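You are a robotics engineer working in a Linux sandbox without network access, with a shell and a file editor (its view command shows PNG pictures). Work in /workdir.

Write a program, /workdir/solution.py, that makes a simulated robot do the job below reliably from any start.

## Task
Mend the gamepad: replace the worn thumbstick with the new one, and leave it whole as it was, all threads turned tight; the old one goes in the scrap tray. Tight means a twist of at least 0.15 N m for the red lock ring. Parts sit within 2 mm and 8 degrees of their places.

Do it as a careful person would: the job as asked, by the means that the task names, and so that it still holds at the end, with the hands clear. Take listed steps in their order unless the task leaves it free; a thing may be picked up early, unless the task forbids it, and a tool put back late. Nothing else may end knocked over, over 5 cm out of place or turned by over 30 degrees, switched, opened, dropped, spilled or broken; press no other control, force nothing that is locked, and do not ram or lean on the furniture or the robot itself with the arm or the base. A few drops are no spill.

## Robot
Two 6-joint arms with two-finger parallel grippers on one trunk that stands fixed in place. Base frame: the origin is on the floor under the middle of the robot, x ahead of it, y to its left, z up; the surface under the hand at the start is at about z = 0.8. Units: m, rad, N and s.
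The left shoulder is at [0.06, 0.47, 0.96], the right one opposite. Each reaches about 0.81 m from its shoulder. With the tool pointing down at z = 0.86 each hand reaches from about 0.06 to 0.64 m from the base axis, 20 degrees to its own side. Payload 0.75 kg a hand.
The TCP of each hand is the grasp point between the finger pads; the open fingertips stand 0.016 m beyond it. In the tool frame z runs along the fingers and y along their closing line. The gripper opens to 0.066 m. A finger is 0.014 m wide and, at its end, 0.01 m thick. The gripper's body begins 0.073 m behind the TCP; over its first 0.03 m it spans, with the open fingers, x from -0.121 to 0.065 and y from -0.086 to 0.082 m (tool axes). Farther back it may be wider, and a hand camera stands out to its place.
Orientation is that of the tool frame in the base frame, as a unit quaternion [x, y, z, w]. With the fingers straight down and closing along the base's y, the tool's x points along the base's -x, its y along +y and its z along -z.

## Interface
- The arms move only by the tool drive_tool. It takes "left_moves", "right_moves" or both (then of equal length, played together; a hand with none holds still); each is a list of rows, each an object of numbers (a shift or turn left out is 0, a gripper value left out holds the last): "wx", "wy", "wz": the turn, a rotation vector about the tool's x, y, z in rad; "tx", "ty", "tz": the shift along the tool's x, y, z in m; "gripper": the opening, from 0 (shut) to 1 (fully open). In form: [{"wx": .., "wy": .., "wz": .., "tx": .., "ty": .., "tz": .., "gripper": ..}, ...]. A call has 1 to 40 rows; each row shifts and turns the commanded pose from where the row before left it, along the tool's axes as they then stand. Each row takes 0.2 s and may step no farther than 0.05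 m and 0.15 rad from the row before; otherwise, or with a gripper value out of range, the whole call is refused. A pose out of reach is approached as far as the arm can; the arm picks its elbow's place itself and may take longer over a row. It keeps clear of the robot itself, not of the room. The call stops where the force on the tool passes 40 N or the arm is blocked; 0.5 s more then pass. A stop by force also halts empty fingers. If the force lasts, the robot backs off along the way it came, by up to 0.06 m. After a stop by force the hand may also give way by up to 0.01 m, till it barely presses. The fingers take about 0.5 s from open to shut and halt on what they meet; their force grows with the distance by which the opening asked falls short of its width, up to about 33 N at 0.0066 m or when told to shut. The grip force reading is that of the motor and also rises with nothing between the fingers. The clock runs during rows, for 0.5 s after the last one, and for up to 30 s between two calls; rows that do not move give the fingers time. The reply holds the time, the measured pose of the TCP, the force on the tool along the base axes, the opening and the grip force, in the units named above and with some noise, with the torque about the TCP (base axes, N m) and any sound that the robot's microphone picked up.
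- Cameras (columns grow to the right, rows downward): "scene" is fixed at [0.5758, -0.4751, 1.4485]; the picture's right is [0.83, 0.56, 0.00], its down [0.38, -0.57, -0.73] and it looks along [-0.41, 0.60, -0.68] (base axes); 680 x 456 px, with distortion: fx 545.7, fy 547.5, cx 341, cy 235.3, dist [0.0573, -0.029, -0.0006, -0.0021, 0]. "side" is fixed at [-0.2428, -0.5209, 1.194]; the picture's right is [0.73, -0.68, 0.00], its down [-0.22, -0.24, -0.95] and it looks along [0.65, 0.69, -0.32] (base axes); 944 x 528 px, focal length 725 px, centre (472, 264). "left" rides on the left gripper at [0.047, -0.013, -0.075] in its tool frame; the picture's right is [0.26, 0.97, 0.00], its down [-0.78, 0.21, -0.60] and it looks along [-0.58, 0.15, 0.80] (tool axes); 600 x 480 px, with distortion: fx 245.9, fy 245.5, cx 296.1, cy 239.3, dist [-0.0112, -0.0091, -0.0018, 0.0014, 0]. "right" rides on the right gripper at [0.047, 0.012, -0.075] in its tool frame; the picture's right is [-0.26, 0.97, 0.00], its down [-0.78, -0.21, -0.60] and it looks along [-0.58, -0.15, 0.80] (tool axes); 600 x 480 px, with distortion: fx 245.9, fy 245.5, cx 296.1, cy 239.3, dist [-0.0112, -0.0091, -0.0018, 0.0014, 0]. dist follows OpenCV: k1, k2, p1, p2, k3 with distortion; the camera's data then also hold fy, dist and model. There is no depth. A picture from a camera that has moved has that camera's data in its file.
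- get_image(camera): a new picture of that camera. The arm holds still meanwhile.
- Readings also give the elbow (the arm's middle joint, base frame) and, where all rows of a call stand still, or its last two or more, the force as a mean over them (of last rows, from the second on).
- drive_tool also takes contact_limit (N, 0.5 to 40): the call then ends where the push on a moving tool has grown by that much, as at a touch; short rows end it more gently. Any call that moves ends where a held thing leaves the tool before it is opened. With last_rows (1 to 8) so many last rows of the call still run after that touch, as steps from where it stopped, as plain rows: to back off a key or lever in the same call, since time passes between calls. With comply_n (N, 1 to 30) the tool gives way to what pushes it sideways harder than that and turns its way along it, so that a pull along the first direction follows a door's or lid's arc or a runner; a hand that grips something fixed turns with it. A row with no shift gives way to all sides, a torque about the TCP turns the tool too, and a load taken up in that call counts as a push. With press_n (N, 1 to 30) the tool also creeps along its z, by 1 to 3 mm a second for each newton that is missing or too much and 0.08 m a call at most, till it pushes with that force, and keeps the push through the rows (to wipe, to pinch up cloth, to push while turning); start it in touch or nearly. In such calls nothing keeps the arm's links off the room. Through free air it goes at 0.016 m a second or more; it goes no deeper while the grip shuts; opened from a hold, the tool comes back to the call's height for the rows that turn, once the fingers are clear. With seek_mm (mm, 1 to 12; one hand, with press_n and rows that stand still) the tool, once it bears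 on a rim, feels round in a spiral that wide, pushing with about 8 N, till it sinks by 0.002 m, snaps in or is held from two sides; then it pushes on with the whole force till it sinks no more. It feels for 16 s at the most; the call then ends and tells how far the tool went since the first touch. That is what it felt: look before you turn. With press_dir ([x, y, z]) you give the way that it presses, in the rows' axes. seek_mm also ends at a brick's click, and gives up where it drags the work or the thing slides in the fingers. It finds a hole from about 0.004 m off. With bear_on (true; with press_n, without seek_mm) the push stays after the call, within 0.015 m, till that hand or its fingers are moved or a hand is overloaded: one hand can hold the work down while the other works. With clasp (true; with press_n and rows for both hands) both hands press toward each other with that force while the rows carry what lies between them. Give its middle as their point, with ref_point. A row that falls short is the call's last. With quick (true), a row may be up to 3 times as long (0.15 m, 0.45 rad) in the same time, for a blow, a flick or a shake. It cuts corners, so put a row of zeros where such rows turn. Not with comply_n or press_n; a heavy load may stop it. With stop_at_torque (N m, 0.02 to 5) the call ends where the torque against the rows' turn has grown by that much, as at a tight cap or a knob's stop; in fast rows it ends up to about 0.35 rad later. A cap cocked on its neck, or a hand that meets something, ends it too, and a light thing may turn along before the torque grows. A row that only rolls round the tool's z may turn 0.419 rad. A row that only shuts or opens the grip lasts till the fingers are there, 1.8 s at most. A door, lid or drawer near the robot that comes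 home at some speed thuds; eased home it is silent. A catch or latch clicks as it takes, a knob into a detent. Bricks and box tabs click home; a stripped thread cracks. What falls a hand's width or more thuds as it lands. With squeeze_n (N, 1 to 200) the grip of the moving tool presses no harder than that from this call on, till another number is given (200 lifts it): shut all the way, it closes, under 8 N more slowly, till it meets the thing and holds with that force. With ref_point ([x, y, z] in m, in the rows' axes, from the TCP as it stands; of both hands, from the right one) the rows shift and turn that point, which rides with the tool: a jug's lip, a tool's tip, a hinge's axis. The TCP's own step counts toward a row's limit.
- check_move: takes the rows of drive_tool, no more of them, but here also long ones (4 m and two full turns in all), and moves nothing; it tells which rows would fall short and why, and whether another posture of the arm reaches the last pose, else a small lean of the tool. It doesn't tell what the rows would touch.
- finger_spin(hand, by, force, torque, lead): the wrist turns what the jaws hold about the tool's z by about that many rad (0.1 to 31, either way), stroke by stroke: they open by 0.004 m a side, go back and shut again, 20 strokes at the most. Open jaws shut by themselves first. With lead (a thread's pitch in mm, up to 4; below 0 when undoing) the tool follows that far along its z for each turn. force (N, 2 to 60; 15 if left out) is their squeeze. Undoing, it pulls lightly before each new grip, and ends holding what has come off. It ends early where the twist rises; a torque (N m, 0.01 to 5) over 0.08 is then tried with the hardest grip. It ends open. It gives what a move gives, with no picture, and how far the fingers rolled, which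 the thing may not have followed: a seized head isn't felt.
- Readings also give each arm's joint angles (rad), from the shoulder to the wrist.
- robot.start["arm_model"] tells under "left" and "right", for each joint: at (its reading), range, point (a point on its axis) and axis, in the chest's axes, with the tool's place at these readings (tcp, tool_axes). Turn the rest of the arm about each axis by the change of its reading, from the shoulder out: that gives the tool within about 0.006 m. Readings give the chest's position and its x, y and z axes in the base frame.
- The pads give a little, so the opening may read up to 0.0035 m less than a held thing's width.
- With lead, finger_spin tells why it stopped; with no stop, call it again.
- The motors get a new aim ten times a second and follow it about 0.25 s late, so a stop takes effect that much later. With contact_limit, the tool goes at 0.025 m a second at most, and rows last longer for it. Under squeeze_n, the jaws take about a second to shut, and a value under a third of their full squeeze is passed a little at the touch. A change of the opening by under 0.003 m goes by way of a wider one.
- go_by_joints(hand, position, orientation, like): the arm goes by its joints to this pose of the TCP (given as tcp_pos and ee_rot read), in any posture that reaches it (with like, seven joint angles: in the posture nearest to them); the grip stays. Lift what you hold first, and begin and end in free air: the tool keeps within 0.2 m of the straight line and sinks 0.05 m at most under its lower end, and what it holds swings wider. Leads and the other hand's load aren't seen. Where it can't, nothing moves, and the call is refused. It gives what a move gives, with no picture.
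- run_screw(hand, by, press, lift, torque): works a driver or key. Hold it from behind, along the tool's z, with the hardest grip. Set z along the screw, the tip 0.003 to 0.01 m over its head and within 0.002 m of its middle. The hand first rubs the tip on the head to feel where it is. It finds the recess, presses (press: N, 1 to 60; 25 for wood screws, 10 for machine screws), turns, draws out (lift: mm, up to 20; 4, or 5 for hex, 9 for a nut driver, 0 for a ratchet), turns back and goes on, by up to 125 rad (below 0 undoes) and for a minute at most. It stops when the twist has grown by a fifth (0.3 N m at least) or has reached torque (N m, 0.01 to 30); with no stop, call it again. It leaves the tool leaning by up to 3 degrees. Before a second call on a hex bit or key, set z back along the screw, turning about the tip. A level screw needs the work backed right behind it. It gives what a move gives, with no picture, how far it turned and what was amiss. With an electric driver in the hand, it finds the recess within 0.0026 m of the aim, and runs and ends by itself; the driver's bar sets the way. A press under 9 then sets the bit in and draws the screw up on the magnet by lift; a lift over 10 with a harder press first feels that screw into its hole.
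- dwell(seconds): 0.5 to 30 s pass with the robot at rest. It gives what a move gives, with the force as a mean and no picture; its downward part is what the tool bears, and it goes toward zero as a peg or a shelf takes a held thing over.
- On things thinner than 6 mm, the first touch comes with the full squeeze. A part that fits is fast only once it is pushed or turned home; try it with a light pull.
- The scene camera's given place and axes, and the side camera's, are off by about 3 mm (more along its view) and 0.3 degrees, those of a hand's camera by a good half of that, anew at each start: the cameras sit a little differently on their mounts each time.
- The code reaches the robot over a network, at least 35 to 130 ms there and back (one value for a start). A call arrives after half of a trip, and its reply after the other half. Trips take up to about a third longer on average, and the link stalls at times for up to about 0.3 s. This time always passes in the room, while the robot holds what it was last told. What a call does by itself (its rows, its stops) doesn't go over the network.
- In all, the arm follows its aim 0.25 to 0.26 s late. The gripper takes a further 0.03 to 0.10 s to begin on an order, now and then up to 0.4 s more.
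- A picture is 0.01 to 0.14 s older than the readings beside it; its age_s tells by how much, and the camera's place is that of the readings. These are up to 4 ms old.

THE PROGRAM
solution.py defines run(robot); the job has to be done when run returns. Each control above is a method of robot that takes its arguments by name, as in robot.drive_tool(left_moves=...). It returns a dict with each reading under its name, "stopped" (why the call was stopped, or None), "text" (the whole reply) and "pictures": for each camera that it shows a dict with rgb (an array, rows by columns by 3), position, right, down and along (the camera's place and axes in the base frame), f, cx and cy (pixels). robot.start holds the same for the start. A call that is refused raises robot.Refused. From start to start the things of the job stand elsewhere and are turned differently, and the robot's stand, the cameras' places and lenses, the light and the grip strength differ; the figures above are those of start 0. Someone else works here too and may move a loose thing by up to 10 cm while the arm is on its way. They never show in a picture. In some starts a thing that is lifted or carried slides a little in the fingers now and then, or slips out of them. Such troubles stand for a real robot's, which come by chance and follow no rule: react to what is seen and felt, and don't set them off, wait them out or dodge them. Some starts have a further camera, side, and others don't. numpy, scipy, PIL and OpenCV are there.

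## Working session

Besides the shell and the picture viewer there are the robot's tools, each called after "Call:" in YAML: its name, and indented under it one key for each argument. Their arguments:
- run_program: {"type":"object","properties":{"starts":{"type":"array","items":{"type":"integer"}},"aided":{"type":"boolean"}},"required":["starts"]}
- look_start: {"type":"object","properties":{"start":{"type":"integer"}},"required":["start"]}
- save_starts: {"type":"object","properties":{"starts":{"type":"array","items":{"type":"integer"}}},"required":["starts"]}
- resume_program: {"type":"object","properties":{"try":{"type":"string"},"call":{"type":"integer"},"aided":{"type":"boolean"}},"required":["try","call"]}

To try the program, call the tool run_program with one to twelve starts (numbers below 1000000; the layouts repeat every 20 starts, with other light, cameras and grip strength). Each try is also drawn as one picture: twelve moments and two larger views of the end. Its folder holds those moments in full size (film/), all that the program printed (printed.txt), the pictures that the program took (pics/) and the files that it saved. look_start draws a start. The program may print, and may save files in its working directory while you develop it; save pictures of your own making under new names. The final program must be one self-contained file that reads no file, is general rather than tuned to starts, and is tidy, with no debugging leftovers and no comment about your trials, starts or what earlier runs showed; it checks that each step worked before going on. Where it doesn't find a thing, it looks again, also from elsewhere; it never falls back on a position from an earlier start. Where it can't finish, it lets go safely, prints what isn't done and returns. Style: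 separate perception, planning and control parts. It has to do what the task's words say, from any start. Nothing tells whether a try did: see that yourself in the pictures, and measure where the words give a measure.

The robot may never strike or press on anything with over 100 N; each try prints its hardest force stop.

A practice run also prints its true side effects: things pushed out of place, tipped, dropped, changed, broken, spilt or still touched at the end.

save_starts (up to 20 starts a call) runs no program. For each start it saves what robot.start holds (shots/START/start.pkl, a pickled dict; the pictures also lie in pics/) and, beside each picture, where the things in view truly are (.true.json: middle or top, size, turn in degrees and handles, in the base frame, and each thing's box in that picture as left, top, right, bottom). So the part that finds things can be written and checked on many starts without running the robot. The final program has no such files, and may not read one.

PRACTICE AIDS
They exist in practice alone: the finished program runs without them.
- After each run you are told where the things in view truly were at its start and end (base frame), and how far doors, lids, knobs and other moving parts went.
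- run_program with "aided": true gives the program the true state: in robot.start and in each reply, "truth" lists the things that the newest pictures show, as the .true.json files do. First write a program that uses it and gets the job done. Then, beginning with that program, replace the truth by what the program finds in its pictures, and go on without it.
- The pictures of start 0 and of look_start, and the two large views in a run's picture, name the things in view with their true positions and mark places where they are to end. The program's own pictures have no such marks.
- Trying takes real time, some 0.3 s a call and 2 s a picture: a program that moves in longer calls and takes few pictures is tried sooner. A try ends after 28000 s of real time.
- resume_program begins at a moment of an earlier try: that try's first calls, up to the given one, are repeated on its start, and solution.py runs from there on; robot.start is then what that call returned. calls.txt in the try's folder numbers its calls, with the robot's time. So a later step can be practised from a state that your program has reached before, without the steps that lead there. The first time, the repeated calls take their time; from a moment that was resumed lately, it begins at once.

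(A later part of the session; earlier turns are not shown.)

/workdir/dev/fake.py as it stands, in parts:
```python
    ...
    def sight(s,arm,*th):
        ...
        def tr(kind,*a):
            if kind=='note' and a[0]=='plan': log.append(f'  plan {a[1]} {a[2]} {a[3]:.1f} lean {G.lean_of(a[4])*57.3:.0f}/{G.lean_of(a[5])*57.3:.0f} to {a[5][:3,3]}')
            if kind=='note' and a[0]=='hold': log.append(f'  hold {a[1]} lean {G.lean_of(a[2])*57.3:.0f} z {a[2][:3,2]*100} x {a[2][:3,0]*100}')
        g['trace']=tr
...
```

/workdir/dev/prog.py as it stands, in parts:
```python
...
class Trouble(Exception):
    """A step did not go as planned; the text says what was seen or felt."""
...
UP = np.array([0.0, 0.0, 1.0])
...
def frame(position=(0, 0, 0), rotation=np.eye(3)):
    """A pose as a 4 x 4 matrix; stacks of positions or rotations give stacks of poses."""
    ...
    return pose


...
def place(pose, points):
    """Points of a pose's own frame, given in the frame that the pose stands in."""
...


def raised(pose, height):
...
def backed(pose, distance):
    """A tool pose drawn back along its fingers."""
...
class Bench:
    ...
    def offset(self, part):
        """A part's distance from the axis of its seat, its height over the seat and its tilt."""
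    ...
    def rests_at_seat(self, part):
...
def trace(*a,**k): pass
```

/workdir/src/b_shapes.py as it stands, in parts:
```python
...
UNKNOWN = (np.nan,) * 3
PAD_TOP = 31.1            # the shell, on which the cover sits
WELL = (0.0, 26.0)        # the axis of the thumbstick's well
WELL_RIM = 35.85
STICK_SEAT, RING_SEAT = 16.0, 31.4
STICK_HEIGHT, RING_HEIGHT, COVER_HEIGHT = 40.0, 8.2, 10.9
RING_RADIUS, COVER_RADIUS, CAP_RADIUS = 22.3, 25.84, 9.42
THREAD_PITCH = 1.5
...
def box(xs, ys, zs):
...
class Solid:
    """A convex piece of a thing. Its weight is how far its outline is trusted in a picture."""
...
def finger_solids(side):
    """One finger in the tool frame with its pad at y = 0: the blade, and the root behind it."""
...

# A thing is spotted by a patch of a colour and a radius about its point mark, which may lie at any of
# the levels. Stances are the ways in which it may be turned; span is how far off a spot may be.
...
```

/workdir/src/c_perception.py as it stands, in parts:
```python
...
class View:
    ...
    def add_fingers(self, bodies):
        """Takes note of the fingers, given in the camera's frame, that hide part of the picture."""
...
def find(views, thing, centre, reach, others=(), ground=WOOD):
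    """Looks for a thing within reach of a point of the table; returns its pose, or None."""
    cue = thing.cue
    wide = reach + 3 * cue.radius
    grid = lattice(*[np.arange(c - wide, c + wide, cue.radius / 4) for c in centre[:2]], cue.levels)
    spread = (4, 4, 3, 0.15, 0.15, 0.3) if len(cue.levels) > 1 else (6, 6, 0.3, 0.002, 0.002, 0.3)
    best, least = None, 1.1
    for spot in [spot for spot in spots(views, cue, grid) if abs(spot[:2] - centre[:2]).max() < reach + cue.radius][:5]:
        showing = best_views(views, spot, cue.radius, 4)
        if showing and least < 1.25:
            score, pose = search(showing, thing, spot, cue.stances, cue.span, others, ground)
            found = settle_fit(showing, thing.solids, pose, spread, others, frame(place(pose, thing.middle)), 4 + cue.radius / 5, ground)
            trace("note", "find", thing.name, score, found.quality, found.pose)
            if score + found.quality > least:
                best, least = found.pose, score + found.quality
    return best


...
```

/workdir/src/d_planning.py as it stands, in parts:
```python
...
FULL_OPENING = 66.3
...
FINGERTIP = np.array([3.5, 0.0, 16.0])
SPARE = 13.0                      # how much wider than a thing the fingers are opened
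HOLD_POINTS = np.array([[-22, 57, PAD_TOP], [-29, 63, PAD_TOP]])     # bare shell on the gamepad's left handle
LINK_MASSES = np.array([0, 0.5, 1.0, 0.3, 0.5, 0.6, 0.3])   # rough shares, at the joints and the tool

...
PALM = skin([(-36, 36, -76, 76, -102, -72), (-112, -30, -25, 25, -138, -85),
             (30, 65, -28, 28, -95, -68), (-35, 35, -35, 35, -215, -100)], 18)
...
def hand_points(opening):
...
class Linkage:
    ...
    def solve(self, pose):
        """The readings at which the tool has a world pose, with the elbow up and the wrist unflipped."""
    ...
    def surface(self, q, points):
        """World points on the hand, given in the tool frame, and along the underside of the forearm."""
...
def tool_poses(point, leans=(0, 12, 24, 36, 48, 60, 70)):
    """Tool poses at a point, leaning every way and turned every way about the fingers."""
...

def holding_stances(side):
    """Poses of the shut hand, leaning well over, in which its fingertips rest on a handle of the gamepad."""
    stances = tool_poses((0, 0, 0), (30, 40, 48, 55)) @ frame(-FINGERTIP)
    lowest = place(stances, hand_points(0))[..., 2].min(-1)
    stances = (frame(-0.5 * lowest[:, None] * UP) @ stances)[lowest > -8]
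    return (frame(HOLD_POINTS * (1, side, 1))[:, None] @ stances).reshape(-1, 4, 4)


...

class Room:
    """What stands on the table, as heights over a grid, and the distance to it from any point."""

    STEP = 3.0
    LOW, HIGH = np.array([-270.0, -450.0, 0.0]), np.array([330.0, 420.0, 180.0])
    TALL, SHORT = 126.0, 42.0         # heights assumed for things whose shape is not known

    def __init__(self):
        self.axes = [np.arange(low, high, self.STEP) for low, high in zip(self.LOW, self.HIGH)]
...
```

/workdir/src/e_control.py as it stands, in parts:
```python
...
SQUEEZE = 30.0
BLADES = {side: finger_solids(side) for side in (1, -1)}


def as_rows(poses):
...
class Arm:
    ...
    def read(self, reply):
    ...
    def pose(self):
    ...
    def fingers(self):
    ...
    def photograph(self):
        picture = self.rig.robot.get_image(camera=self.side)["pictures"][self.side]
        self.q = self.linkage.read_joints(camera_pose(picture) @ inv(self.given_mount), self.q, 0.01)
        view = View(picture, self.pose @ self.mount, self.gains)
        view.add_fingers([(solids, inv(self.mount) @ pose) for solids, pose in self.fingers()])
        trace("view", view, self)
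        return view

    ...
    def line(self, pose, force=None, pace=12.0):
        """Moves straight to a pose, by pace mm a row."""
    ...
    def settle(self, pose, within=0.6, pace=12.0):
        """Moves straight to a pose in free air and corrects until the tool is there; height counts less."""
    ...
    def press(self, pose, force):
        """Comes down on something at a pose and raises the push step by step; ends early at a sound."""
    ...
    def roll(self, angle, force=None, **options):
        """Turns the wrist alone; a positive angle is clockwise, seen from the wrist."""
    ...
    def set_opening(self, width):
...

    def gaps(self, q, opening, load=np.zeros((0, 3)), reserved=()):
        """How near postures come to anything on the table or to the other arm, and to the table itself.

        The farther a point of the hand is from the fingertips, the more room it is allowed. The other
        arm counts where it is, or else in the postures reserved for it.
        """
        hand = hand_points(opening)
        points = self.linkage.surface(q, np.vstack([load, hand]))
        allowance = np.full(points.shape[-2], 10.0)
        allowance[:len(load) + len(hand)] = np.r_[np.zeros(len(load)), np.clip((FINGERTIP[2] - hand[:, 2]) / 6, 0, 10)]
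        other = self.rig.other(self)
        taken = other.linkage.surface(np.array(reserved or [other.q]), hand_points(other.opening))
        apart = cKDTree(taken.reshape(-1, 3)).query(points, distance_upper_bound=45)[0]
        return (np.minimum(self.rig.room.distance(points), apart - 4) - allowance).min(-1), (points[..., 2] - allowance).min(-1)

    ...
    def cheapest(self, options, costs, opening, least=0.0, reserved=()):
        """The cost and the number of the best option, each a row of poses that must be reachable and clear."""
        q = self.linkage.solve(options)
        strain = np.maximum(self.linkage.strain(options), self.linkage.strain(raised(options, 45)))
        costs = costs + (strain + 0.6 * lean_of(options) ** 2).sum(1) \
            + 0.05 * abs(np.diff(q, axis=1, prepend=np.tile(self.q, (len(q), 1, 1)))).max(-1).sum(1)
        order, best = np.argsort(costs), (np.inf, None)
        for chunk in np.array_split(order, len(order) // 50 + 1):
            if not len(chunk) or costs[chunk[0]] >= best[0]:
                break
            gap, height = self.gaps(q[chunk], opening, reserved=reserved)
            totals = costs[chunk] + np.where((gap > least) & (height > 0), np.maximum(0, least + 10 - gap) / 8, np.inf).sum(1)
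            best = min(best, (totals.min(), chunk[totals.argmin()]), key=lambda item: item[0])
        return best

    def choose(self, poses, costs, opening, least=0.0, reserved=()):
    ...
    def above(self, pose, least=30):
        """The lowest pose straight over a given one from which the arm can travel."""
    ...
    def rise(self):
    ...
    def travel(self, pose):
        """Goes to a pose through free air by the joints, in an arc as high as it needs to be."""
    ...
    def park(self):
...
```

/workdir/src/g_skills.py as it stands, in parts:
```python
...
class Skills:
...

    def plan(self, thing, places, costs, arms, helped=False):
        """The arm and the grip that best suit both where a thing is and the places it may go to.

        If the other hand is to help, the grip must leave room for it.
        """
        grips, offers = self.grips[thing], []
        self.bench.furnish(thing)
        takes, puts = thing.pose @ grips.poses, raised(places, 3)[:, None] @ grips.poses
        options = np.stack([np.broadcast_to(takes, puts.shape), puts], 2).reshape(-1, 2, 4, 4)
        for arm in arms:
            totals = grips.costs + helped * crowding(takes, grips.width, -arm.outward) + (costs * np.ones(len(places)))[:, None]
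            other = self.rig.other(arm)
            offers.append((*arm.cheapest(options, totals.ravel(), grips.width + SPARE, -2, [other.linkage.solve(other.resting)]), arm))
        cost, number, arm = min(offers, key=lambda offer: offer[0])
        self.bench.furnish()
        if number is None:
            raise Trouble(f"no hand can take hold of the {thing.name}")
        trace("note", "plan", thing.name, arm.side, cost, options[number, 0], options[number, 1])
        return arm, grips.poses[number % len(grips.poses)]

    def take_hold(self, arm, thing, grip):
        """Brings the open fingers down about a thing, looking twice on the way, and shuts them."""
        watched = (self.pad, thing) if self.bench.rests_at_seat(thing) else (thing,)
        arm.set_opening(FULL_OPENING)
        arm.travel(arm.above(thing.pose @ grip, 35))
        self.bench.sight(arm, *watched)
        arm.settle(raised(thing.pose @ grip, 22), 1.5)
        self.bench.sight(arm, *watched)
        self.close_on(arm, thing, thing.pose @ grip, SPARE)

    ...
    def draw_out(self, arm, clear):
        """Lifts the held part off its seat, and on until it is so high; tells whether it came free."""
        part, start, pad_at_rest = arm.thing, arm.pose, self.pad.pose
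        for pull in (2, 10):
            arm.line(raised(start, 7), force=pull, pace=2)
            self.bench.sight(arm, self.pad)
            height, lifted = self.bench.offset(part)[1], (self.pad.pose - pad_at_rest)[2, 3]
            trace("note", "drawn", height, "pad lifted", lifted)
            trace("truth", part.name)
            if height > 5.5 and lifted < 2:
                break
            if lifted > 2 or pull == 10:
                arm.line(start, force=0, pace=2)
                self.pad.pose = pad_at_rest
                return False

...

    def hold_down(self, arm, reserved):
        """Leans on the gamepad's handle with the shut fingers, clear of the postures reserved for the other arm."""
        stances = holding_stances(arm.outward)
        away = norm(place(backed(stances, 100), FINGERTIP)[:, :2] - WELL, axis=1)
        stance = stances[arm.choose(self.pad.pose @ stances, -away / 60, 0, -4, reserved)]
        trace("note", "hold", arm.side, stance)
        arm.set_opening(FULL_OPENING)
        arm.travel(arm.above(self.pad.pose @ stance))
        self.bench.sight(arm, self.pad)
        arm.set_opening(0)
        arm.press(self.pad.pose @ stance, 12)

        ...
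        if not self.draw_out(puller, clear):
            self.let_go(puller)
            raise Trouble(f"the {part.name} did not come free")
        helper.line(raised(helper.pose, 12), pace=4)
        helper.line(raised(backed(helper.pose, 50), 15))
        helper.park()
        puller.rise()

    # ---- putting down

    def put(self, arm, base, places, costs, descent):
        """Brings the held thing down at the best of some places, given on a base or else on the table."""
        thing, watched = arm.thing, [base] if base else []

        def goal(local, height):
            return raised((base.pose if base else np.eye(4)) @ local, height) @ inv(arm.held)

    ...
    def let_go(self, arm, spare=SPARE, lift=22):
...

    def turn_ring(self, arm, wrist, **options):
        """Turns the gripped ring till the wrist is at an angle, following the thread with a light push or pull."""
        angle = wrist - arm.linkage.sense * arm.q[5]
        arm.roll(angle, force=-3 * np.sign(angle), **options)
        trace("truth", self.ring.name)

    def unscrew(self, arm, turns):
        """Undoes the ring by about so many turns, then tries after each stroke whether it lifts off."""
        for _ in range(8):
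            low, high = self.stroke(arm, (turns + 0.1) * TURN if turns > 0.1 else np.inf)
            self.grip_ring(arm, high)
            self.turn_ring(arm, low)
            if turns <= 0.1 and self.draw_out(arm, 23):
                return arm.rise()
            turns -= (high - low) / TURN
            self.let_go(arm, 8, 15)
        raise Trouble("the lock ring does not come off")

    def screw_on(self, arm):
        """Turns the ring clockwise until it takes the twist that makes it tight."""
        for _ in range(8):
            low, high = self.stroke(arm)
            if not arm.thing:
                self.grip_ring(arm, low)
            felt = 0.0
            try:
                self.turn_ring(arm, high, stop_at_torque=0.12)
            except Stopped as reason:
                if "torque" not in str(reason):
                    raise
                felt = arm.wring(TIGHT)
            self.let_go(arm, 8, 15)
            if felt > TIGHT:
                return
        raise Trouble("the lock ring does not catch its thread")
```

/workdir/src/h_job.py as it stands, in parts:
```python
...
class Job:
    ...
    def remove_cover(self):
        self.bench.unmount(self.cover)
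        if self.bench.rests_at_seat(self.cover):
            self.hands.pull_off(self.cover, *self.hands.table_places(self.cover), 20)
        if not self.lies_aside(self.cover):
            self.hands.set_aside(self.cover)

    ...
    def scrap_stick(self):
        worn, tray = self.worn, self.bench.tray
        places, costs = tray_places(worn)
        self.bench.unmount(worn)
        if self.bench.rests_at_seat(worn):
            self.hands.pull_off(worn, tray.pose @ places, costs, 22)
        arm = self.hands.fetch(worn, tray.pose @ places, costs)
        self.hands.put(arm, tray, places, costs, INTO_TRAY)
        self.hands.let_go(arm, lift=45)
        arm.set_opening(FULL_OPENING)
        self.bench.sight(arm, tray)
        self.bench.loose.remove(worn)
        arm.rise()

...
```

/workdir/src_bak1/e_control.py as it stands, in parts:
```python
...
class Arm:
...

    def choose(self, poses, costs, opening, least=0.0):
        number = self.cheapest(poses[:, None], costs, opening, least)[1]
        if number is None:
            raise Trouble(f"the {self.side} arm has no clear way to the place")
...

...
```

```bash
cd /workdir; awk '/===== remove_cover/{f=1} /===== scrap_stick/{f=0} f' runs/033_start14/trace.txt | grep -v ' pic ' | cut -c1-130 | sed -n '24,140p'
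```

```text
38    l [ 0.6  0.2 72.8] h90 l2 err [ 0.2  0.3 -0.2]  F [-2.7  2.7 -0.9] op66.0 
39   fit gamepad 0.86 403 [-0.2  0.1 -0.3] h-0.1 s0.1 [-0.2 -0.3  0.2  0.1 -0.2 -0. ]
39   fit cover 0.64 360 [-0.2  0.2 30.7] h-0.2 s0.6 [ 0.2  0.1  0.9 -1.7 -0.5  0.1]
40    l [ 0.2 -0.4 64.5] h90 l1 err [ 0.1 -0.5  1.2]  F [-0.3 -0.6  0. ] op66.0 
41    l [ 0.3 -0.1 61.1] h90 l1 err [ 0.2 -0.1 -0.9] push-0 F [-4.2  3.   0.1] op66.0 
42    l [ 0.1  0.5 58.3] h89 l1 err [-0.1  0.5 -0.4] push-0 F [-3.7  3.9 -0.4] op66.0 
43    l [ 0.7  0.2 56.4] h89 l1 err [0.5 0.2 0.6] push-0 F [-2.4  2.6  2.7] op66.0 
44    l [ 2.  -0.9 53.2] h89 l1 err [ 1.8 -0.7 -0.7] push-0 F [-1.3  0.8  2.3] op66.0 
45    l [-0.3  1.  49.5] h89 l2 err [-0.6  1.2 -1.8] push-0 F [-2.3  1.7  1.4] op66.0 
46    l [-0.4  1.1 49.5] h89 l2 err [-0.1  0.1 -0. ] push0 F [ 0.7  0.5 -0.6] op66.0 
47    l [-0.   0.8 50. ] h90 l2 err [-0.3  1.  -1.3]  F [-0.3  0.6 -1.9] op66.0 
48    l [ 0.7  0.2 50. ] h90 l2 err [0.5 0.3 0. ]  F [-1.   0.4 -1.1] op66.0 
49    l [ 0.6  0.2 50. ] h90 l2 err [0.4 0.3 0. ] push0 F [-0.5 -0.3 -0.3] op51.1 
49 TRUTH cover [ 0.  0. 37.] 0.00 0
50 HEARD pop
50    l [ 2.1 -0.9 59.4] h90 l2 err [ 0.9 -0.1  0.6] push2 F [ 0.5  0.  -5.2] op51.1 
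51   fit cover 0.64 336 [ 1.5 -1.1 40.8] h-0.2 s0.3 [ 0.1  0.6  0.8 -0.5 -0.6  0. ]
51   fit gamepad 0.81 379 [ 0.1 -0.   0. ] h-0.2 s0.2 [ 0.3 -0.2  0.4  0.   0.1 -0.2]
51 drawn 9.66 pad lifted 0.35
51 TRUTH cover [ 2. -1. 46.] 0.00 0
52    l [ 1.2  0.5 59.4] h90 l2 err [0.6 1.1 0.1]  F [-1.3  1.  -0.4] op51.1 
53    l [ 0.7  0.  59.4] h89 l2 err [ 0.1  0.6 -0. ]  F [ 0.1 -0.9 -0.5] op51.1 
54    l [-0.3  1.  61. ] h90 l3 err [-0.8  1.5 -0.9] push0 F [ 2.9 -1.4 -5.3] op51.1 
55    l [ 0.9 -0.1 62.8] h90 l2 err [ 0.4  0.4 -0.7] push0 F [ 0.  -1.  -3.8] op51.1 
56    l [-0.3  0.4 64.9] h90 l2 err [-0.8  1.  -0.4] push0 F [ 2.8 -1.3 -4.9] op51.1 
57    l [ 0.3  0.1 67.4] h90 l2 err [-0.2  0.6  0. ] push0 F [ 0.7 -1.4 -4.1] op51.1 
58    l [ 0.5 -0.1 69.3] h90 l2 err [ 0.1  0.4 -0.4] push0 F [ 2.2 -1.8 -3.9] op51.1 
59    l [ 0.1  0.1 69.3] h90 l2 err [-0.4  0.2  0.1] push0 F [-1.8  2.  -1.8] op51.1 
60   fit cover 0.71 361 [-0.5 -0.3 50.8] h-0.2 s0.3 [ 0.   0.   0.  -0.   0.3 -0.1]
60   fit gamepad 0.86 316 [-0.2 -0.  -0. ] h-0.3 s0.1 [-0.3  0.  -0.1  0.  -0.  -0. ]
60 drawn 19.69 pad lifted 0.30
61    r [-43.  -68.3  53.3] h23 l52 err [ 0.6  0.2 -5.4]  F [ 2.3  7.4 -2.6] op0.1 
62    r [-77.1 -87.1  99.3] h23 l52 err [0.1 0.8 0.3]  F [ 1.2  4.9 -1. ] op0.1 
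63    r [-133.8 -599.5  252.9] h-0 l2 err [-1.1 -2.   0.8]  F [-2.   0.1  2.2] op0.1 
64    l [ 1.7 -1.1 76.7] h90 l2 err [ 0.9 -0.3  0.5]  F [ 0.6 -1.2 -0.9] op51.1 
65   fit cover 0.78 362 [ 1.1 -1.  58.3] h-0.2 s0.3 [ 0.  0.  0. -0. -0.  0.]
66    l [126.   29.7  60.4] h90 l2 err [-0.2  0.4 -2.2]  F [-0.4  0.5 -0.6] op51.1 
67   fit cover 0.96 428 [125.4  29.5  41.6] h-0.0 s0.5 [-0.  -0.  -0.1  0.1  0.2 -0. ]
68    l [124.7  29.5  26.1] h90 l2 err [-1.5  0.1 -2.5]  F [-3.5  2.  -1. ] op51.1 
69   fit cover 0.67 428 [124.1  29.4   7.3] h0.1 s0.2 [ 0.  -0.   0.1 -0.1 -0.3  0.1]
69 TRUTH cover [125.  29.  13.] 0.00 0
70    l [126.7  28.2  23.2] h90 l2 err [ 0.5 -1.2 -0. ] push-0 F [-3.4  1.4  2.2] op51.1 
71    l [125.7  29.1  18.7] h90 l2 err [-0.6 -0.2 -2. ] push-0 F [-3.9  3.6  2.9] op51.1 
72    l [126.8  28.4  18.2] h90 l2 err [ 0.5 -0.9  1.9] push-0 F [-6.9  3.9  7.4] op51.1 
73    l [127.   28.4  18.2] h90 l2 err [ 1.1 -1.4  3.7] push-1 F [ 2.5 -2.  11.4] op51.1 
74    l [127.1  28.4  18.1] h90 l2 err [ 1.6 -1.9  4.8] push-2 F [ 6.4 -3.7 14.1] op51.1 
75    l [127.1  28.4  18.1] h90 l2 err [ 2.1 -2.4  6.1] push-3 F [ 6.4 -4.  13.1] op51.1 
76    l [126.3  28.5  18.4] h90 l2 err [-0.8  0.1  0.4] push0 F [-5.5  2.8 -1. ] op51.1 
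77   fit cover 0.65 428 [126.   28.1   0.2] h-0.1 s0.6 [-0.   0.  -0.   0.1  0.1 -0. ]
77 put cover height 0.19 [-0.   1.9 -0.2]
77 TRUTH cover [127.  28.   6.] 0.00 0
78    l [126.9  28.2  19.6] h90 l2 err [-0.3 -0.2  1.6] push0 F [ 1.4 -0.3  1. ] op64.0 
79    l [127.8  27.6  38.5] h90 l2 err [ 0.9 -0.6 -3.2]  F [ 7.3 -5.  -1.3] op64.0 
80   fit cover 0.70 385 [126.2  28.   -0.3] h-0.1 s0.7 [ 0.2 -0.1 -0.5  0.   0.1 -0.1]
80 TRUTH cover [127.  27.   6.] 0.00 0
81    l [127.1  27.5  59.1] h90 l2 err [-0.1  0.8 -3.4]  F [ 2.3 -0.6 -1. ] op64.0 
81 ===== remove_ring
82    l [127.1  27.4  59.3] h90 l2 err [-0.1  0.7 -3.2] push0 F [ 2.1 -0.1 -1.5] op64.0 
83    l [ 0.  25.8 80.9] h-135 l0 err [ 0.  -0.4  0.6]  F [-0.5  1.2 -1.3] op64.0 
84   fit gamepad 0.87 539 [ 0.4 -0.5 -0.4] h-0.3 s0.2 [ 0.6 -0.5 -0.4 -0.   0.  -0. ]
84   fit lock ring 0.86 142 [ 0.6 25.4 30.4] h-1.9 s1.3 [-0.  -0.1 -0.5  1.4 -0.5 -1.6]
85    l [ 0.5 25.1 65.5] h-136 l0 err [-0.2 -0.5  0.6]  F [-0.8 -0.3 -0.8] op64.0 
86   fit gamepad 0.88 559 [ 0.4 -0.8 -0. ] h-0.3 s0.2 [-0.  -0.2  0.4 -0.   0.   0. ]
86   fit lock ring 0.86 150 [ 0.5 25.2 30.8] h1.2 s0.9 [-0.  -0.  -0.  -0.3  0.3  3.1]
86 offset 0.25 -0.48 0.02
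86 TRUTH lock ring [ 0. 26. 35.] 0.00 0
87    l [ 0.6 25.2 65.6] h-135 l0 err [-0.1 -0.5  0.7] push0 F [-1.1 -0.3 -1.1] op51.3 
88    l [ 1.2 24.9 62.7] h-135 l0 err [ 0.6 -0.5  0.4]  F [ 4.5 -3.2 -0.8] op51.3 
89    l [ 0.8 25.3 60. ] h-135 l0 err [ 0.1 -0.  -0.3] push-0 F [-1.9  0.8  2.8] op51.3 
90    l [ 1.5 24.7 56.7] h-135 l0 err [ 0.8 -0.5 -0.8] push-0 F [0.1 1.5 2.9] op51.3 
91    l [ 1.  25.3 53.4] h-135 l1 err [ 0.3  0.1 -0.8] push-0 F [-0.7 -0.4  1.3] op51.3 
92    l [ 1.5 24.8 50.1] h-135 l1 err [ 0.8 -0.4 -0.8] push-0 F [-0.5  0.1  2.6] op51.3 
93    l [ 1.9 24.6 49.9] h-135 l1 err [ 0.4 -0.2 -0.2] push0 F [ 0.9 -1.5 -0.9] op51.3 
94    l [ 1.1 25.4 50. ] h-135 l1 err [0.3 0.3 0.1]  F [ 2.9 -2.6 -1.9] op51.3 
95    l [ 0.7 25.6 50. ] h-135 l1 err [-0.1  0.4  0.1] push0 F [ 1.  -1.1 -0.2] op43.7 
95 TRUTH lock ring [ 1. 26. 35.] 0.00 0
96    l [ 0.8 25.  53.2] h122 l1 err [-0.8 -0.2  0.7] push3 F [ 0.1  0.3 -7.2] op43.7 
96 TRUTH lock ring [ 1. 25. 39.] 257.00 1
97    l [ 2.5 24.1 55.5] h123 l0 err [ 0.9 -1.1  3. ] push0 F [ 1.4 -1.4 -3.5] op51.9 
98    l [ 2.2 24.2 71. ] h123 l0 err [-0.3  0.1  0.4]  F [ 1.4 -1.2 -1.4] op51.9 
99    l [ 2.2 24.2 70.8] h-135 l0 err [-0.1  1.  -0.2]  F [-0.1 -0.3 -1. ] op51.9 
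100    l [ 1.2 25.7 68.9] h-135 l1 err [0.3 0.5 0.9]  F [ 0.1 -0.1  0.2] op51.9 
101   fit gamepad 0.86 503 [ 0.6 -1.4 -0. ] h0.2 s0.3 [ 0.2 -0.6 -0.  -0.   0.   0.5]
101   fit lock ring 0.82 146 [ 0.5 24.5 31.8] h-105.4 s0.7 [ 0.3  0.3 -2.1  0.7  1.4 -4.6]
101 offset 0.33 0.54 0.02
101 TRUTH lock ring [ 0. 25. 36.] 257.00 0
102    l [ 1.4 25.  63.8] h-135 l0 err [0.7 0.1 1. ]  F [ 3.1 -1.2  0.2] op51.9 
103    l [ 1.2 24.4 61. ] h-135 l0 err [ 0.5 -0.4 -0.3] push-0 F [-0.5  2.2  1.7] op51.9 
104    l [ 1.2 24.6 58.4] h-135 l0 err [ 0.5 -0.2 -0.2] push-0 F [-0.4  0.7  2.5] op51.9 
105    l [ 1.4 24.2 55.9] h-136 l0 err [ 0.7 -0.5  0.1] push-0 F [ 0.  -0.7  2.6] op51.9 
106    l [ 0.6 25.1 52.1] h-135 l1 err [-0.1  0.4 -1.4] push-0 F [-2.2  1.3  2.5] op51.9 
107    l [ 0.4 25.4 49.8] h-135 l1 err [-0.4  0.7 -1. ] push-0 F [-3.4  3.   2.5] op51.9 
108    l [ 0.9 25.1 49.8] h-136 l1 err [ 0.5 -0.3 -0. ] push0 F [-0.1 -0.5 -0.6] op51.9 
109    l [ 0.3 25.4 49.8] h-136 l1 err [-0.1 -0.   0. ] push0 F [ 0.5 -1.2  1.2] op43.9 
109 TRUTH lock ring [ 0. 25. 36.] 258.00 0
110    l [ 0.9 25.6 52.5] h122 l1 err [-0.3  0.6  0.2] push3 F [ 2.8 -2.3 -4.6] op43.9 
110 TRUTH lock ring [ 1. 25. 39.] 156.00 1
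111    l [ 2.6 24.3 54.6] h123 l0 err [ 1.4 -0.7  2.4] push0 F [ 4.2 -2.2 -3.2] op51.9 
112    l [ 2.5 24.4 69. ] h123 l1 err [-0.1  0.1 -0.7]  F [-0.9 -1.  -1. ] op51.9 
113    l [ 3.8 23.4 68.9] h-43 l1 err [ 0.3 -0.3 -0.1]  F [ 3.4 -2.1  0.6] op51.9 
114    l [-0.2 26.3 67.1] h-44 l1 err [-1.   1.6 -1.8]  F [-2.7  1.2 -1.8] op51.9 
115    l [ 1.5 24.7 67.3] h-43 l1 err [ 0.8 -0.1  0.1]  F [ 3.3 -2.3 -0.3] op51.9 
116   fit gamepad 0.95 434 [ 0.9 -0.7 -0.2] h-0.2 s0.1 [ 0.3  0.7 -0.2  0.1 -0.2 -0.4]
116   fit lock ring 0.94 149 [ 1.3 25.2 32.3] h160.4 s1.1 [-1.2  0.8 -2.1 -0.6 -0.8  8.1]
116 offset 0.43 1.19 0.02
116 TRUTH lock ring [ 1. 25. 38.] 156.00 0
117    l [ 1.1 25.5 62.8] h-44 l1 err [ 0.   0.1 -0.5]  F [-0.2  0.4 -1.1] op51.9 
118    l [ 2.2 24.5 60.2] h-44 l0 err [ 1.1 -0.9 -0.1] push-0 F [1.4 0.1 2.8] op51.9 
119    l [ 0.6 26.7 56.2] h-44 l1 err [-0.6  1.4 -1.5] push-0 F [ 0.7 -0.8  1.7] op51.9 
120    l [ 1.6 25.8 52.2] h-44 l1 err [ 0.5  0.5 -1.4] push-0 F [-2.3  2.1  1.3] op51.9 
121    l [ 2.3 25.3 51.2] h-44 l0 err [ 1.1 -0.  -0.1] push-0 F [ 0.9 -1.1  3.3] op51.9 
122    l [ 2.  25.6 51.1] h-44 l0 err [-0.3  0.3 -0.1] push0 F [0.  0.2 0.1] op51.9 
123    l [ 0.7 26.6 50.1] h-44 l0 err [-0.4  1.2 -1. ]  F [ 0.5  0.1 -0.8] op51.9 
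124    l [ 2.2 25.3 50. ] h-44 l0 err [ 1.1 -0.1 -0.1]  F [ 3.1 -2.5  0.1] op51.9 
125    l [ 1.5 26.  50.1] h-44 l0 err [0.5 0.6 0.1]  F [ 1.2 -0.3  0.7] op51.9 
126    l [ 0.9 25.8 50.2] h-44 l0 err [-0.1  0.4  0.1]  F [ 1.  -0.6 -1.3] op51.9 
127    l [ 0.9 25.8 50.3] h-44 l0 err [-0.1  0.4  0.2] push0 F [ 1.3 -0.2  0.1] op43.9 
```

```bash
cd /workdir; for s in 0 17; do awk '/===== remove_cover/{f=1} /===== scrap_stick/{f=0} f' runs/033_start$s/trace.txt | grep -E 'TRUTH|HEARD|drawn|offset|put' | cut -c1-100; echo; done; grep -c . runs/033_start0/calls.txt; sed -n '100,106p' runs/033_start0/calls.txt | cut -c1-150
```

```text
56 TRUTH cover [ 0.  0. 37.] 0.00 0
57 HEARD pop
58 drawn 6.83 pad lifted 0.10
58 TRUTH cover [ 0. -1. 43.] 0.00 0
76 drawn 22.47 pad lifted -0.23
85 TRUTH cover [127.  40.  16.] 0.00 0
94 put cover height 0.92 [-1.3  3.1 -0.9]
94 TRUTH cover [128.  39.   7.] 0.00 0
97 TRUTH cover [128.  39.   6.] 0.00 0
104 offset 0.21 -0.31 0.02
104 TRUTH lock ring [ 0. 26. 35.] 0.00 0
116 TRUTH lock ring [ 1. 25. 35.] 0.00 0
117 TRUTH lock ring [ 1. 25. 39.] 245.00 2
123 offset 0.27 0.61 0.01
123 TRUTH lock ring [ 0. 25. 36.] 245.00 0
135 TRUTH lock ring [ 1. 25. 36.] 246.00 0
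136 TRUTH lock ring [ 1. 25. 39.] 132.00 1
141 offset 0.32 1.33 0.01
141 TRUTH lock ring [ 1. 25. 37.] 132.00 0
148 TRUTH lock ring [ 0. 25. 38.] 132.00 0
149 TRUTH lock ring [ 1. 25. 40.] -73.00 1
154 offset 0.25 2.42 0.02
154 TRUTH lock ring [ 0. 26. 38.] -73.00 0
163 TRUTH lock ring [ 1. 26. 38.] -73.00 0
164 TRUTH lock ring [ 2. 23. 43.] 177.00 1
166 drawn 15.91 pad lifted 0.38
166 TRUTH lock ring [ 1. 22. 52.] 177.00 1
172 drawn 23.13 pad lifted 0.17
181 TRUTH lock ring [-29. 160.  15.] 187.00 1
192 put lock ring height -1.04 [-0.3  1.9  1. ]
192 TRUTH lock ring [-29. 160.   4.] 188.00 0
195 TRUTH lock ring [-29. 160.   4.] 188.00 0

55 HEARD pop
55 TRUTH cover [ 0.  0. 37.] 0.00 0
57 drawn 7.49 pad lifted -0.14
57 TRUTH cover [ 1. -1. 44.] 0.00 0
66 drawn 19.53 pad lifted -0.26
75 TRUTH cover [125.  89.  14.] 0.00 0
84 put cover height 3.69 [ 0.1  2.2 -3.7]
84 TRUTH cover [126.  88.   7.] 0.00 2
87 TRUTH cover [126.  87.   6.] 0.00 0
94 offset 0.23 -0.47 0.02
94 TRUTH lock ring [ 0. 26. 35.] 0.00 0
105 TRUTH lock ring [ 1. 25. 35.] 0.00 0
106 TRUTH lock ring [ 1. 25. 38.] 234.00 0
110 offset 0.25 0.49 0.01
110 TRUTH lock ring [ 1. 25. 36.] 234.00 0
121 TRUTH lock ring [ 1. 25. 36.] 234.00 0
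122 TRUTH lock ring [ 1. 24. 41.] 109.00 2
126 offset 0.25 1.36 0.01
126 TRUTH lock ring [ 1. 25. 37.] 109.00 0
138 TRUTH lock ring [ 1. 25. 37.] 109.00 0
139 TRUTH lock ring [ 1. 25. 41.] -73.00 2
143 offset 0.26 2.31 0.01
143 TRUTH lock ring [ 1. 25. 38.] -73.00 0
159 TRUTH lock ring [ 1. 25. 38.] -73.00 0
160 TRUTH lock ring [ 1. 24. 43.] 162.00 1
162 drawn 15.56 pad lifted 0.07
162 TRUTH lock ring [ 2. 23. 51.] 162.00 1
173 drawn 23.66 pad lifted -0.11
179 TRUTH lock ring [ -7. 148.  16.] 132.00 4
193 put lock ring height 0.48 [ 0.3  1.2 -0.5]
193 TRUTH lock ring [ -6. 149.   4.] 132.00 1
196 TRUTH lock ring [ -6. 149.   4.] 132.00 0

285
100 184.9 s drive_tool
101 187.1 s drive_tool
102 187.2 s get_image
103 189.3 s drive_tool
104 189.5 s get_image
105 191.4 s drive_tool
106 192.7 s drive_tool
```

```bash
cd /workdir; python - <<'EOF'
s=open('/workdir/src/d_planning.py').read()
a=s.index('def holding_stances'); b=s.index('class Room')
s=s[:a]+'''def holding_stances(points):
    """Poses of the shut hand, leaning well over, in which its fingertips rest on one of the points."""
    stances = tool_poses((0, 0, 0), (30, 40, 48, 55)) @ frame(-FINGERTIP)
    lowest = place(stances, hand_points(0))[..., 2].min(-1)
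    stances = (frame(-0.5 * lowest[:, None] * UP) @ stances)[lowest > -8]
    return (frame(points)[:, None] @ stances).reshape(-1, 4, 4)


def crowding(poses, opening, helper):
    """A cost for tool poses that come near the shut hand of a helper, on their way up too."""
    points = place(np.stack([poses, raised(poses, 25)]), hand_points(opening))
    gaps = cKDTree(place(helper, hand_points(0))).query(points, distance_upper_bound=40)[0].min((0, 2))
    return np.where(gaps > 12, np.maximum(0, 30 - gaps) / 8, np.inf)


'''+s[b:]
s=s.replace("HOLD_POINTS = np.array([[-22, 57, PAD_TOP], [-29, 63, PAD_TOP]])     # bare shell on the gamepad's left handle\n","")
open('/workdir/src/d_planning.py','w').write(s)

s=open('/workdir/src/b_shapes.py').read()
s=s.replace("WELL_RIM = 35.85\n","""WELL_RIM = 35.85
HANDLES = [(-24, 59, PAD_TOP), (-24, -59, PAD_TOP)]       # bare shell beside the cover
WAIST = [(-18, 1, PAD_TOP)]                               # bare shell under the cover
""")
open('/workdir/src/b_shapes.py','w').write(s)

s=open('/workdir/src/g_skills.py').read()
s=s.replace("def plan(self, thing, places, costs, arms, helped=False):","def plan(self, thing, places, costs, arms, helping=None):")
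s=s.replace("If the other hand is to help, the grip must leave room for it.","If the other hand is to help, helping holds each hand's pose for that.")
s=s.replace('''            totals = grips.costs + helped * crowding(takes, grips.width, -arm.outward) + (costs * np.ones(len(places)))[:, None]
            other = self.rig.other(arm)
            offers.append((*arm.cheapest(options, totals.ravel(), grips.width + SPARE, -2, [other.linkage.solve(other.resting)]), arm))
''','''            other, totals = self.rig.other(arm), grips.costs + (costs * np.ones(len(places)))[:, None]
            if helping:
                totals += crowding(takes, grips.width + SPARE, helping[other]) if other in helping else np.inf
            offers.append((*arm.cheapest(options, totals.ravel(), grips.width + SPARE, -2, alone=True), arm))
''')
a=s.index('    def hold_down('); b=s.index('    # ---- putting down')
s=s[:a]+'''    def helping_poses(self, part, points):
        """For each hand that can, the pose in which it holds the gamepad down and is least in a part's way."""
        poses, helping = self.pad.pose @ holding_stances(points), {}
        away = norm(place(poses, PALM)[..., :2] - part.pose[:2, 3], axis=-1).min(-1)
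        for arm in self.rig.arms:
            inward = np.maximum(0, arm.outward * poses[:, Y, Z] + 0.4)
            number = arm.cheapest(poses[:, None], 4 * inward - away / 30, 0, -4, alone=True)[1]
            if number is not None:
                helping[arm] = poses[number]
        return helping

    def hold_down(self, arm, pose):
        """Leans on the gamepad's shell with the shut fingers."""
        stance = inv(self.pad.pose) @ pose
        trace("note", "hold", arm.side, stance)
        arm.set_opening(FULL_OPENING)
        arm.travel(arm.above(pose))
        self.bench.sight(arm, self.pad)
        arm.set_opening(0)
        arm.press(self.pad.pose @ stance, 12)

    def pull_off(self, part, hold_points, places, costs, clear):
        """One hand holds the gamepad down while the other pulls a part out of it."""
        helping = self.helping_poses(part, hold_points)
        puller, grip = self.plan(part, places, costs, self.rig.arms, helping)
        helper = self.rig.other(puller)
        puller.park()
        self.hold_down(helper, helping[helper])
        self.take_hold(puller, part, grip)
        if not self.draw_out(puller, clear):
            self.let_go(puller)
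            raise Trouble(f"the {part.name} did not come free")
        helper.line(raised(backed(helper.pose, 12), 8), pace=4)
        helper.line(raised(backed(helper.pose, 50), 10))
        helper.park()
        puller.rise()

'''+s[b:]
s=s.replace('''        part, start, pad_at_rest = arm.thing, arm.pose, self.pad.pose
        for pull in (2, 10):
            arm.line(raised(start, 7), force=pull, pace=2)
''','''        part, start, pad_at_rest = arm.thing, arm.pose, self.pad.pose
        part.pose = arm.pose @ arm.held
        lifted_pose = raised(start, np.clip(7.5 - self.bench.offset(part)[1], 2, 7))
        for pull in (1, 10):
            arm.line(lifted_pose, force=pull, pace=2)
''')
s=s.replace('''    def turn_ring(self, arm, wrist, **options):
        """Turns the gripped ring till the wrist is at an angle, following the thread with a light push or pull."""
        angle = wrist - arm.linkage.sense * arm.q[5]
        arm.roll(angle, force=-3 * np.sign(angle), **options)
''','''    def turn_ring(self, arm, wrist, pull, **options):
        """Turns the gripped ring till the wrist is at an angle, with a light pull (N) along the thread."""
        arm.roll(wrist - arm.linkage.sense * arm.q[5], force=pull, **options)
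''')
s=s.replace("self.turn_ring(arm, low)","self.turn_ring(arm, low, 2.0 if turns <= 0.1 else 0.0)").replace("self.turn_ring(arm, high, stop","self.turn_ring(arm, high, -3.0, stop")
open('/workdir/src/g_skills.py','w').write(s)

s=open('/workdir/src/e_control.py').read()
s=s.replace("reserved=()):","alone=False):").replace("reserved=reserved","alone=alone")
s=s.replace('''    def choose(self, poses, costs, opening, least=0.0, alone=False):
        number = self.cheapest(poses[:, None], costs, opening, least, reserved)[1]''','''    def choose(self, poses, costs, opening, least=0.0):
        number = self.cheapest(poses[:, None], costs, opening, least)[1]''')
s=s.replace('''        The farther a point of the hand is from the fingertips, the more room it is allowed. The other
        arm counts where it is, or else in the postures reserved for it.
''','''        The farther a point of the hand is from the fingertips, the more room it is allowed. If the
        arm is to work alone, the other one counts as parked.
''')
s=s.replace('''        taken = other.linkage.surface(np.array(reserved or [other.q]), hand_points(other.opening))
        apart = cKDTree(taken.reshape(-1, 3)).query''','''        taken = other.linkage.surface(other.linkage.solve(other.resting) if alone else other.q, hand_points(other.opening))
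        apart = cKDTree(taken).query''')
s=s.replace('''        view.add_fingers([(solids, inv(self.mount) @ pose) for solids, pose in self.fingers()])
''','''        other = self.rig.other(self)
        view.add_fingers([(solids, inv(self.mount) @ pose) for solids, pose in self.fingers()]
                         + [(OTHER_HAND, inv(view.pose) @ other.pose)] * (other.opening < 5))
''')
s=s.replace("BLADES = {side: finger_solids(side) for side in (1, -1)}\n","BLADES = {side: finger_solids(side) for side in (1, -1)}\nOTHER_HAND = shut_hand_solids()\n")
open('/workdir/src/e_control.py','w').write(s)

s=open('/workdir/src/b_shapes.py').read()
s=s.replace('''# A thing is spotted by''','''def shut_hand_solids():
    """A roomy outline of the shut fingers, for masking them in the other hand's pictures."""
    return [Solid(np.vstack([box((-4, 11), (-5, 5), (18,)), box((-29, 30), (-27, 27), (-30, -75))]), UNKNOWN, 0)]


# A thing is spotted by''')
open('/workdir/src/b_shapes.py','w').write(s)

s=open('/workdir/src/h_job.py').read()
s=s.replace("pull_off(self.cover, *","pull_off(self.cover, HANDLES, *").replace("pull_off(worn, tray.pose","pull_off(worn, WAIST + HANDLES[:1], tray.pose")
open('/workdir/src/h_job.py','w').write(s)

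s=open('/workdir/src/c_perception.py').read()
s=s.replace("            if score + found.quality > least:","            if score + found.quality > least and found.quality > 0.4:")
open('/workdir/src/c_perception.py','w').write(s)

s=open('/workdir/src/g_skills.py').read()
s=s.replace('''        watched = (self.pad, thing) if self.bench.rests_at_seat(thing) else (thing,)
''','''        watched = self.pad if self.bench.rests_at_seat(thing) else thing
''').replace('''        arm.travel(arm.above(thing.pose @ grip, 35))
        self.bench.sight(arm, *watched)
        arm.settle(raised(thing.pose @ grip, 22), 1.5)
        self.bench.sight(arm, *watched)
''','''        arm.travel(arm.above(thing.pose @ grip, 35))
        self.bench.sight(arm, watched)
        arm.settle(raised(thing.pose @ grip, 22), 1.5)
        self.bench.sight(arm, watched)
''')
open('/workdir/src/g_skills.py','w').write(s)
EOF
sed -i 's/x {a\[2\]\[:3,0\]\*100}/x {a[2][:3,0]*100} at {a[2][:3,3]}/' dev/fake.py
(python dev/fake.py 3 6 4 13 0 > /tmp/f1.txt &  python dev/fake.py 12 8 17 19 14 > /tmp/f2.txt; wait); cat /tmp/f1.txt /tmp/f2.txt | grep -v "plan lock\|plan new"
```

```text
layout 3 cpu 5
  FAIL remove_cover: no hand can take hold of the cover pull_off/plan
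layout 6 cpu 33
  plan cover left 3.7 lean 0/0 to [114.  90.  24.]
  hold right lean 48 z [  0.  74. -67.] x [ 50. -58. -64.] at [-26. -69.  47.]
  plan worn thumbstick right 2.3 lean 45/25 to [ -30. -249.   49.]
  hold left lean 48 z [ 64. -37. -67.] x [-75. -14. -64.] at [-32.  65.  47.]
   r gap -3 h 48 bad False in settle/line
   r gap -3 h 28 bad False in draw_out/line
  plan cover left 0.2 lean 0/0 to [ 0.  0. 57.]
layout 4 cpu 26
  plan cover left 1.7 lean 0/0 to [-18. 174.  24.]
  hold right lean 55 z [  0.  82. -57.] x [ 50. -50. -71.] at [-26. -70.  46.]
  plan worn thumbstick right 2.0 lean 30/30 to [ -31. -249.   52.]
  hold left lean 40 z [  0. -64. -77.] x [-50. -66.  56.] at [-22.  72.  44.]
   r gap -3 h 44 bad False in draw_out/line
  plan cover left 0.3 lean 0/0 to [ 0.  0. 57.]
layout 13 cpu 29
  plan cover left 3.3 lean 0/0 to [ -6. 174.  24.]
  hold right lean 48 z [  0.  74. -67.] x [ 50. -58. -64.] at [-26. -69.  47.]
  plan worn thumbstick right 2.3 lean 45/25 to [ -30. -249.   49.]
  hold left lean 48 z [ 64. -37. -67.] x [-75. -14. -64.] at [-32.  65.  47.]
   r gap -3 h 48 bad False in settle/line
   r gap -3 h 28 bad False in draw_out/line
  plan cover left 0.1 lean 0/0 to [ 0.  0. 57.]
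layout 0 cpu 32
  plan cover left 1.7 lean 0/0 to [-42. 174.  24.]
  hold right lean 55 z [  0.  82. -57.] x [ 50. -50. -71.] at [-26. -70.  46.]
  plan worn thumbstick right 2.1 lean 30/30 to [ -31. -255.   48.]
  hold left lean 40 z [  0. -64. -77.] x [-50. -66.  56.] at [-22.  72.  44.]
   r gap -3 h 44 bad False in draw_out/line
  plan cover left 0.1 lean 0/0 to [ 0.  0. 57.]
layout 12 cpu 33
  plan cover left 3.3 lean 0/0 to [-18. 174.  24.]
  hold right lean 48 z [  0.  74. -67.] x [ 50. -58. -64.] at [-26. -69.  47.]
  plan worn thumbstick right 1.9 lean 30/30 to [ -31. -249.   52.]
  hold left lean 40 z [  0. -64. -77.] x [-50. -66.  56.] at [-22.  72.  44.]
   r gap -3 h 44 bad False in draw_out/line
  plan cover left 0.1 lean 0/0 to [ 0.  0. 57.]
layout 8 cpu 7
  FAIL remove_cover: no hand can take hold of the cover pull_off/plan
layout 17 cpu 4
  FAIL remove_cover: no hand can take hold of the cover pull_off/plan
layout 19 cpu 4
  FAIL remove_cover: no hand can take hold of the cover pull_off/plan
layout 14 cpu 25
  plan cover left 1.8 lean 0/0 to [114. 150.  24.]
  hold right lean 55 z [  0.  82. -57.] x [ 50. -50. -71.] at [-26. -70.  46.]
  plan worn thumbstick left 2.8 lean 30/30 to [ -31. -241.   48.]
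  hold right lean 48 z [ 37.  64. -67.] x [-72. -25. -64.] at [-21.  -8.  47.]
   l gap -3 h 44 bad False in draw_out/line
  plan cover left 0.4 lean 0/0 to [ 0.  0. 57.]
```

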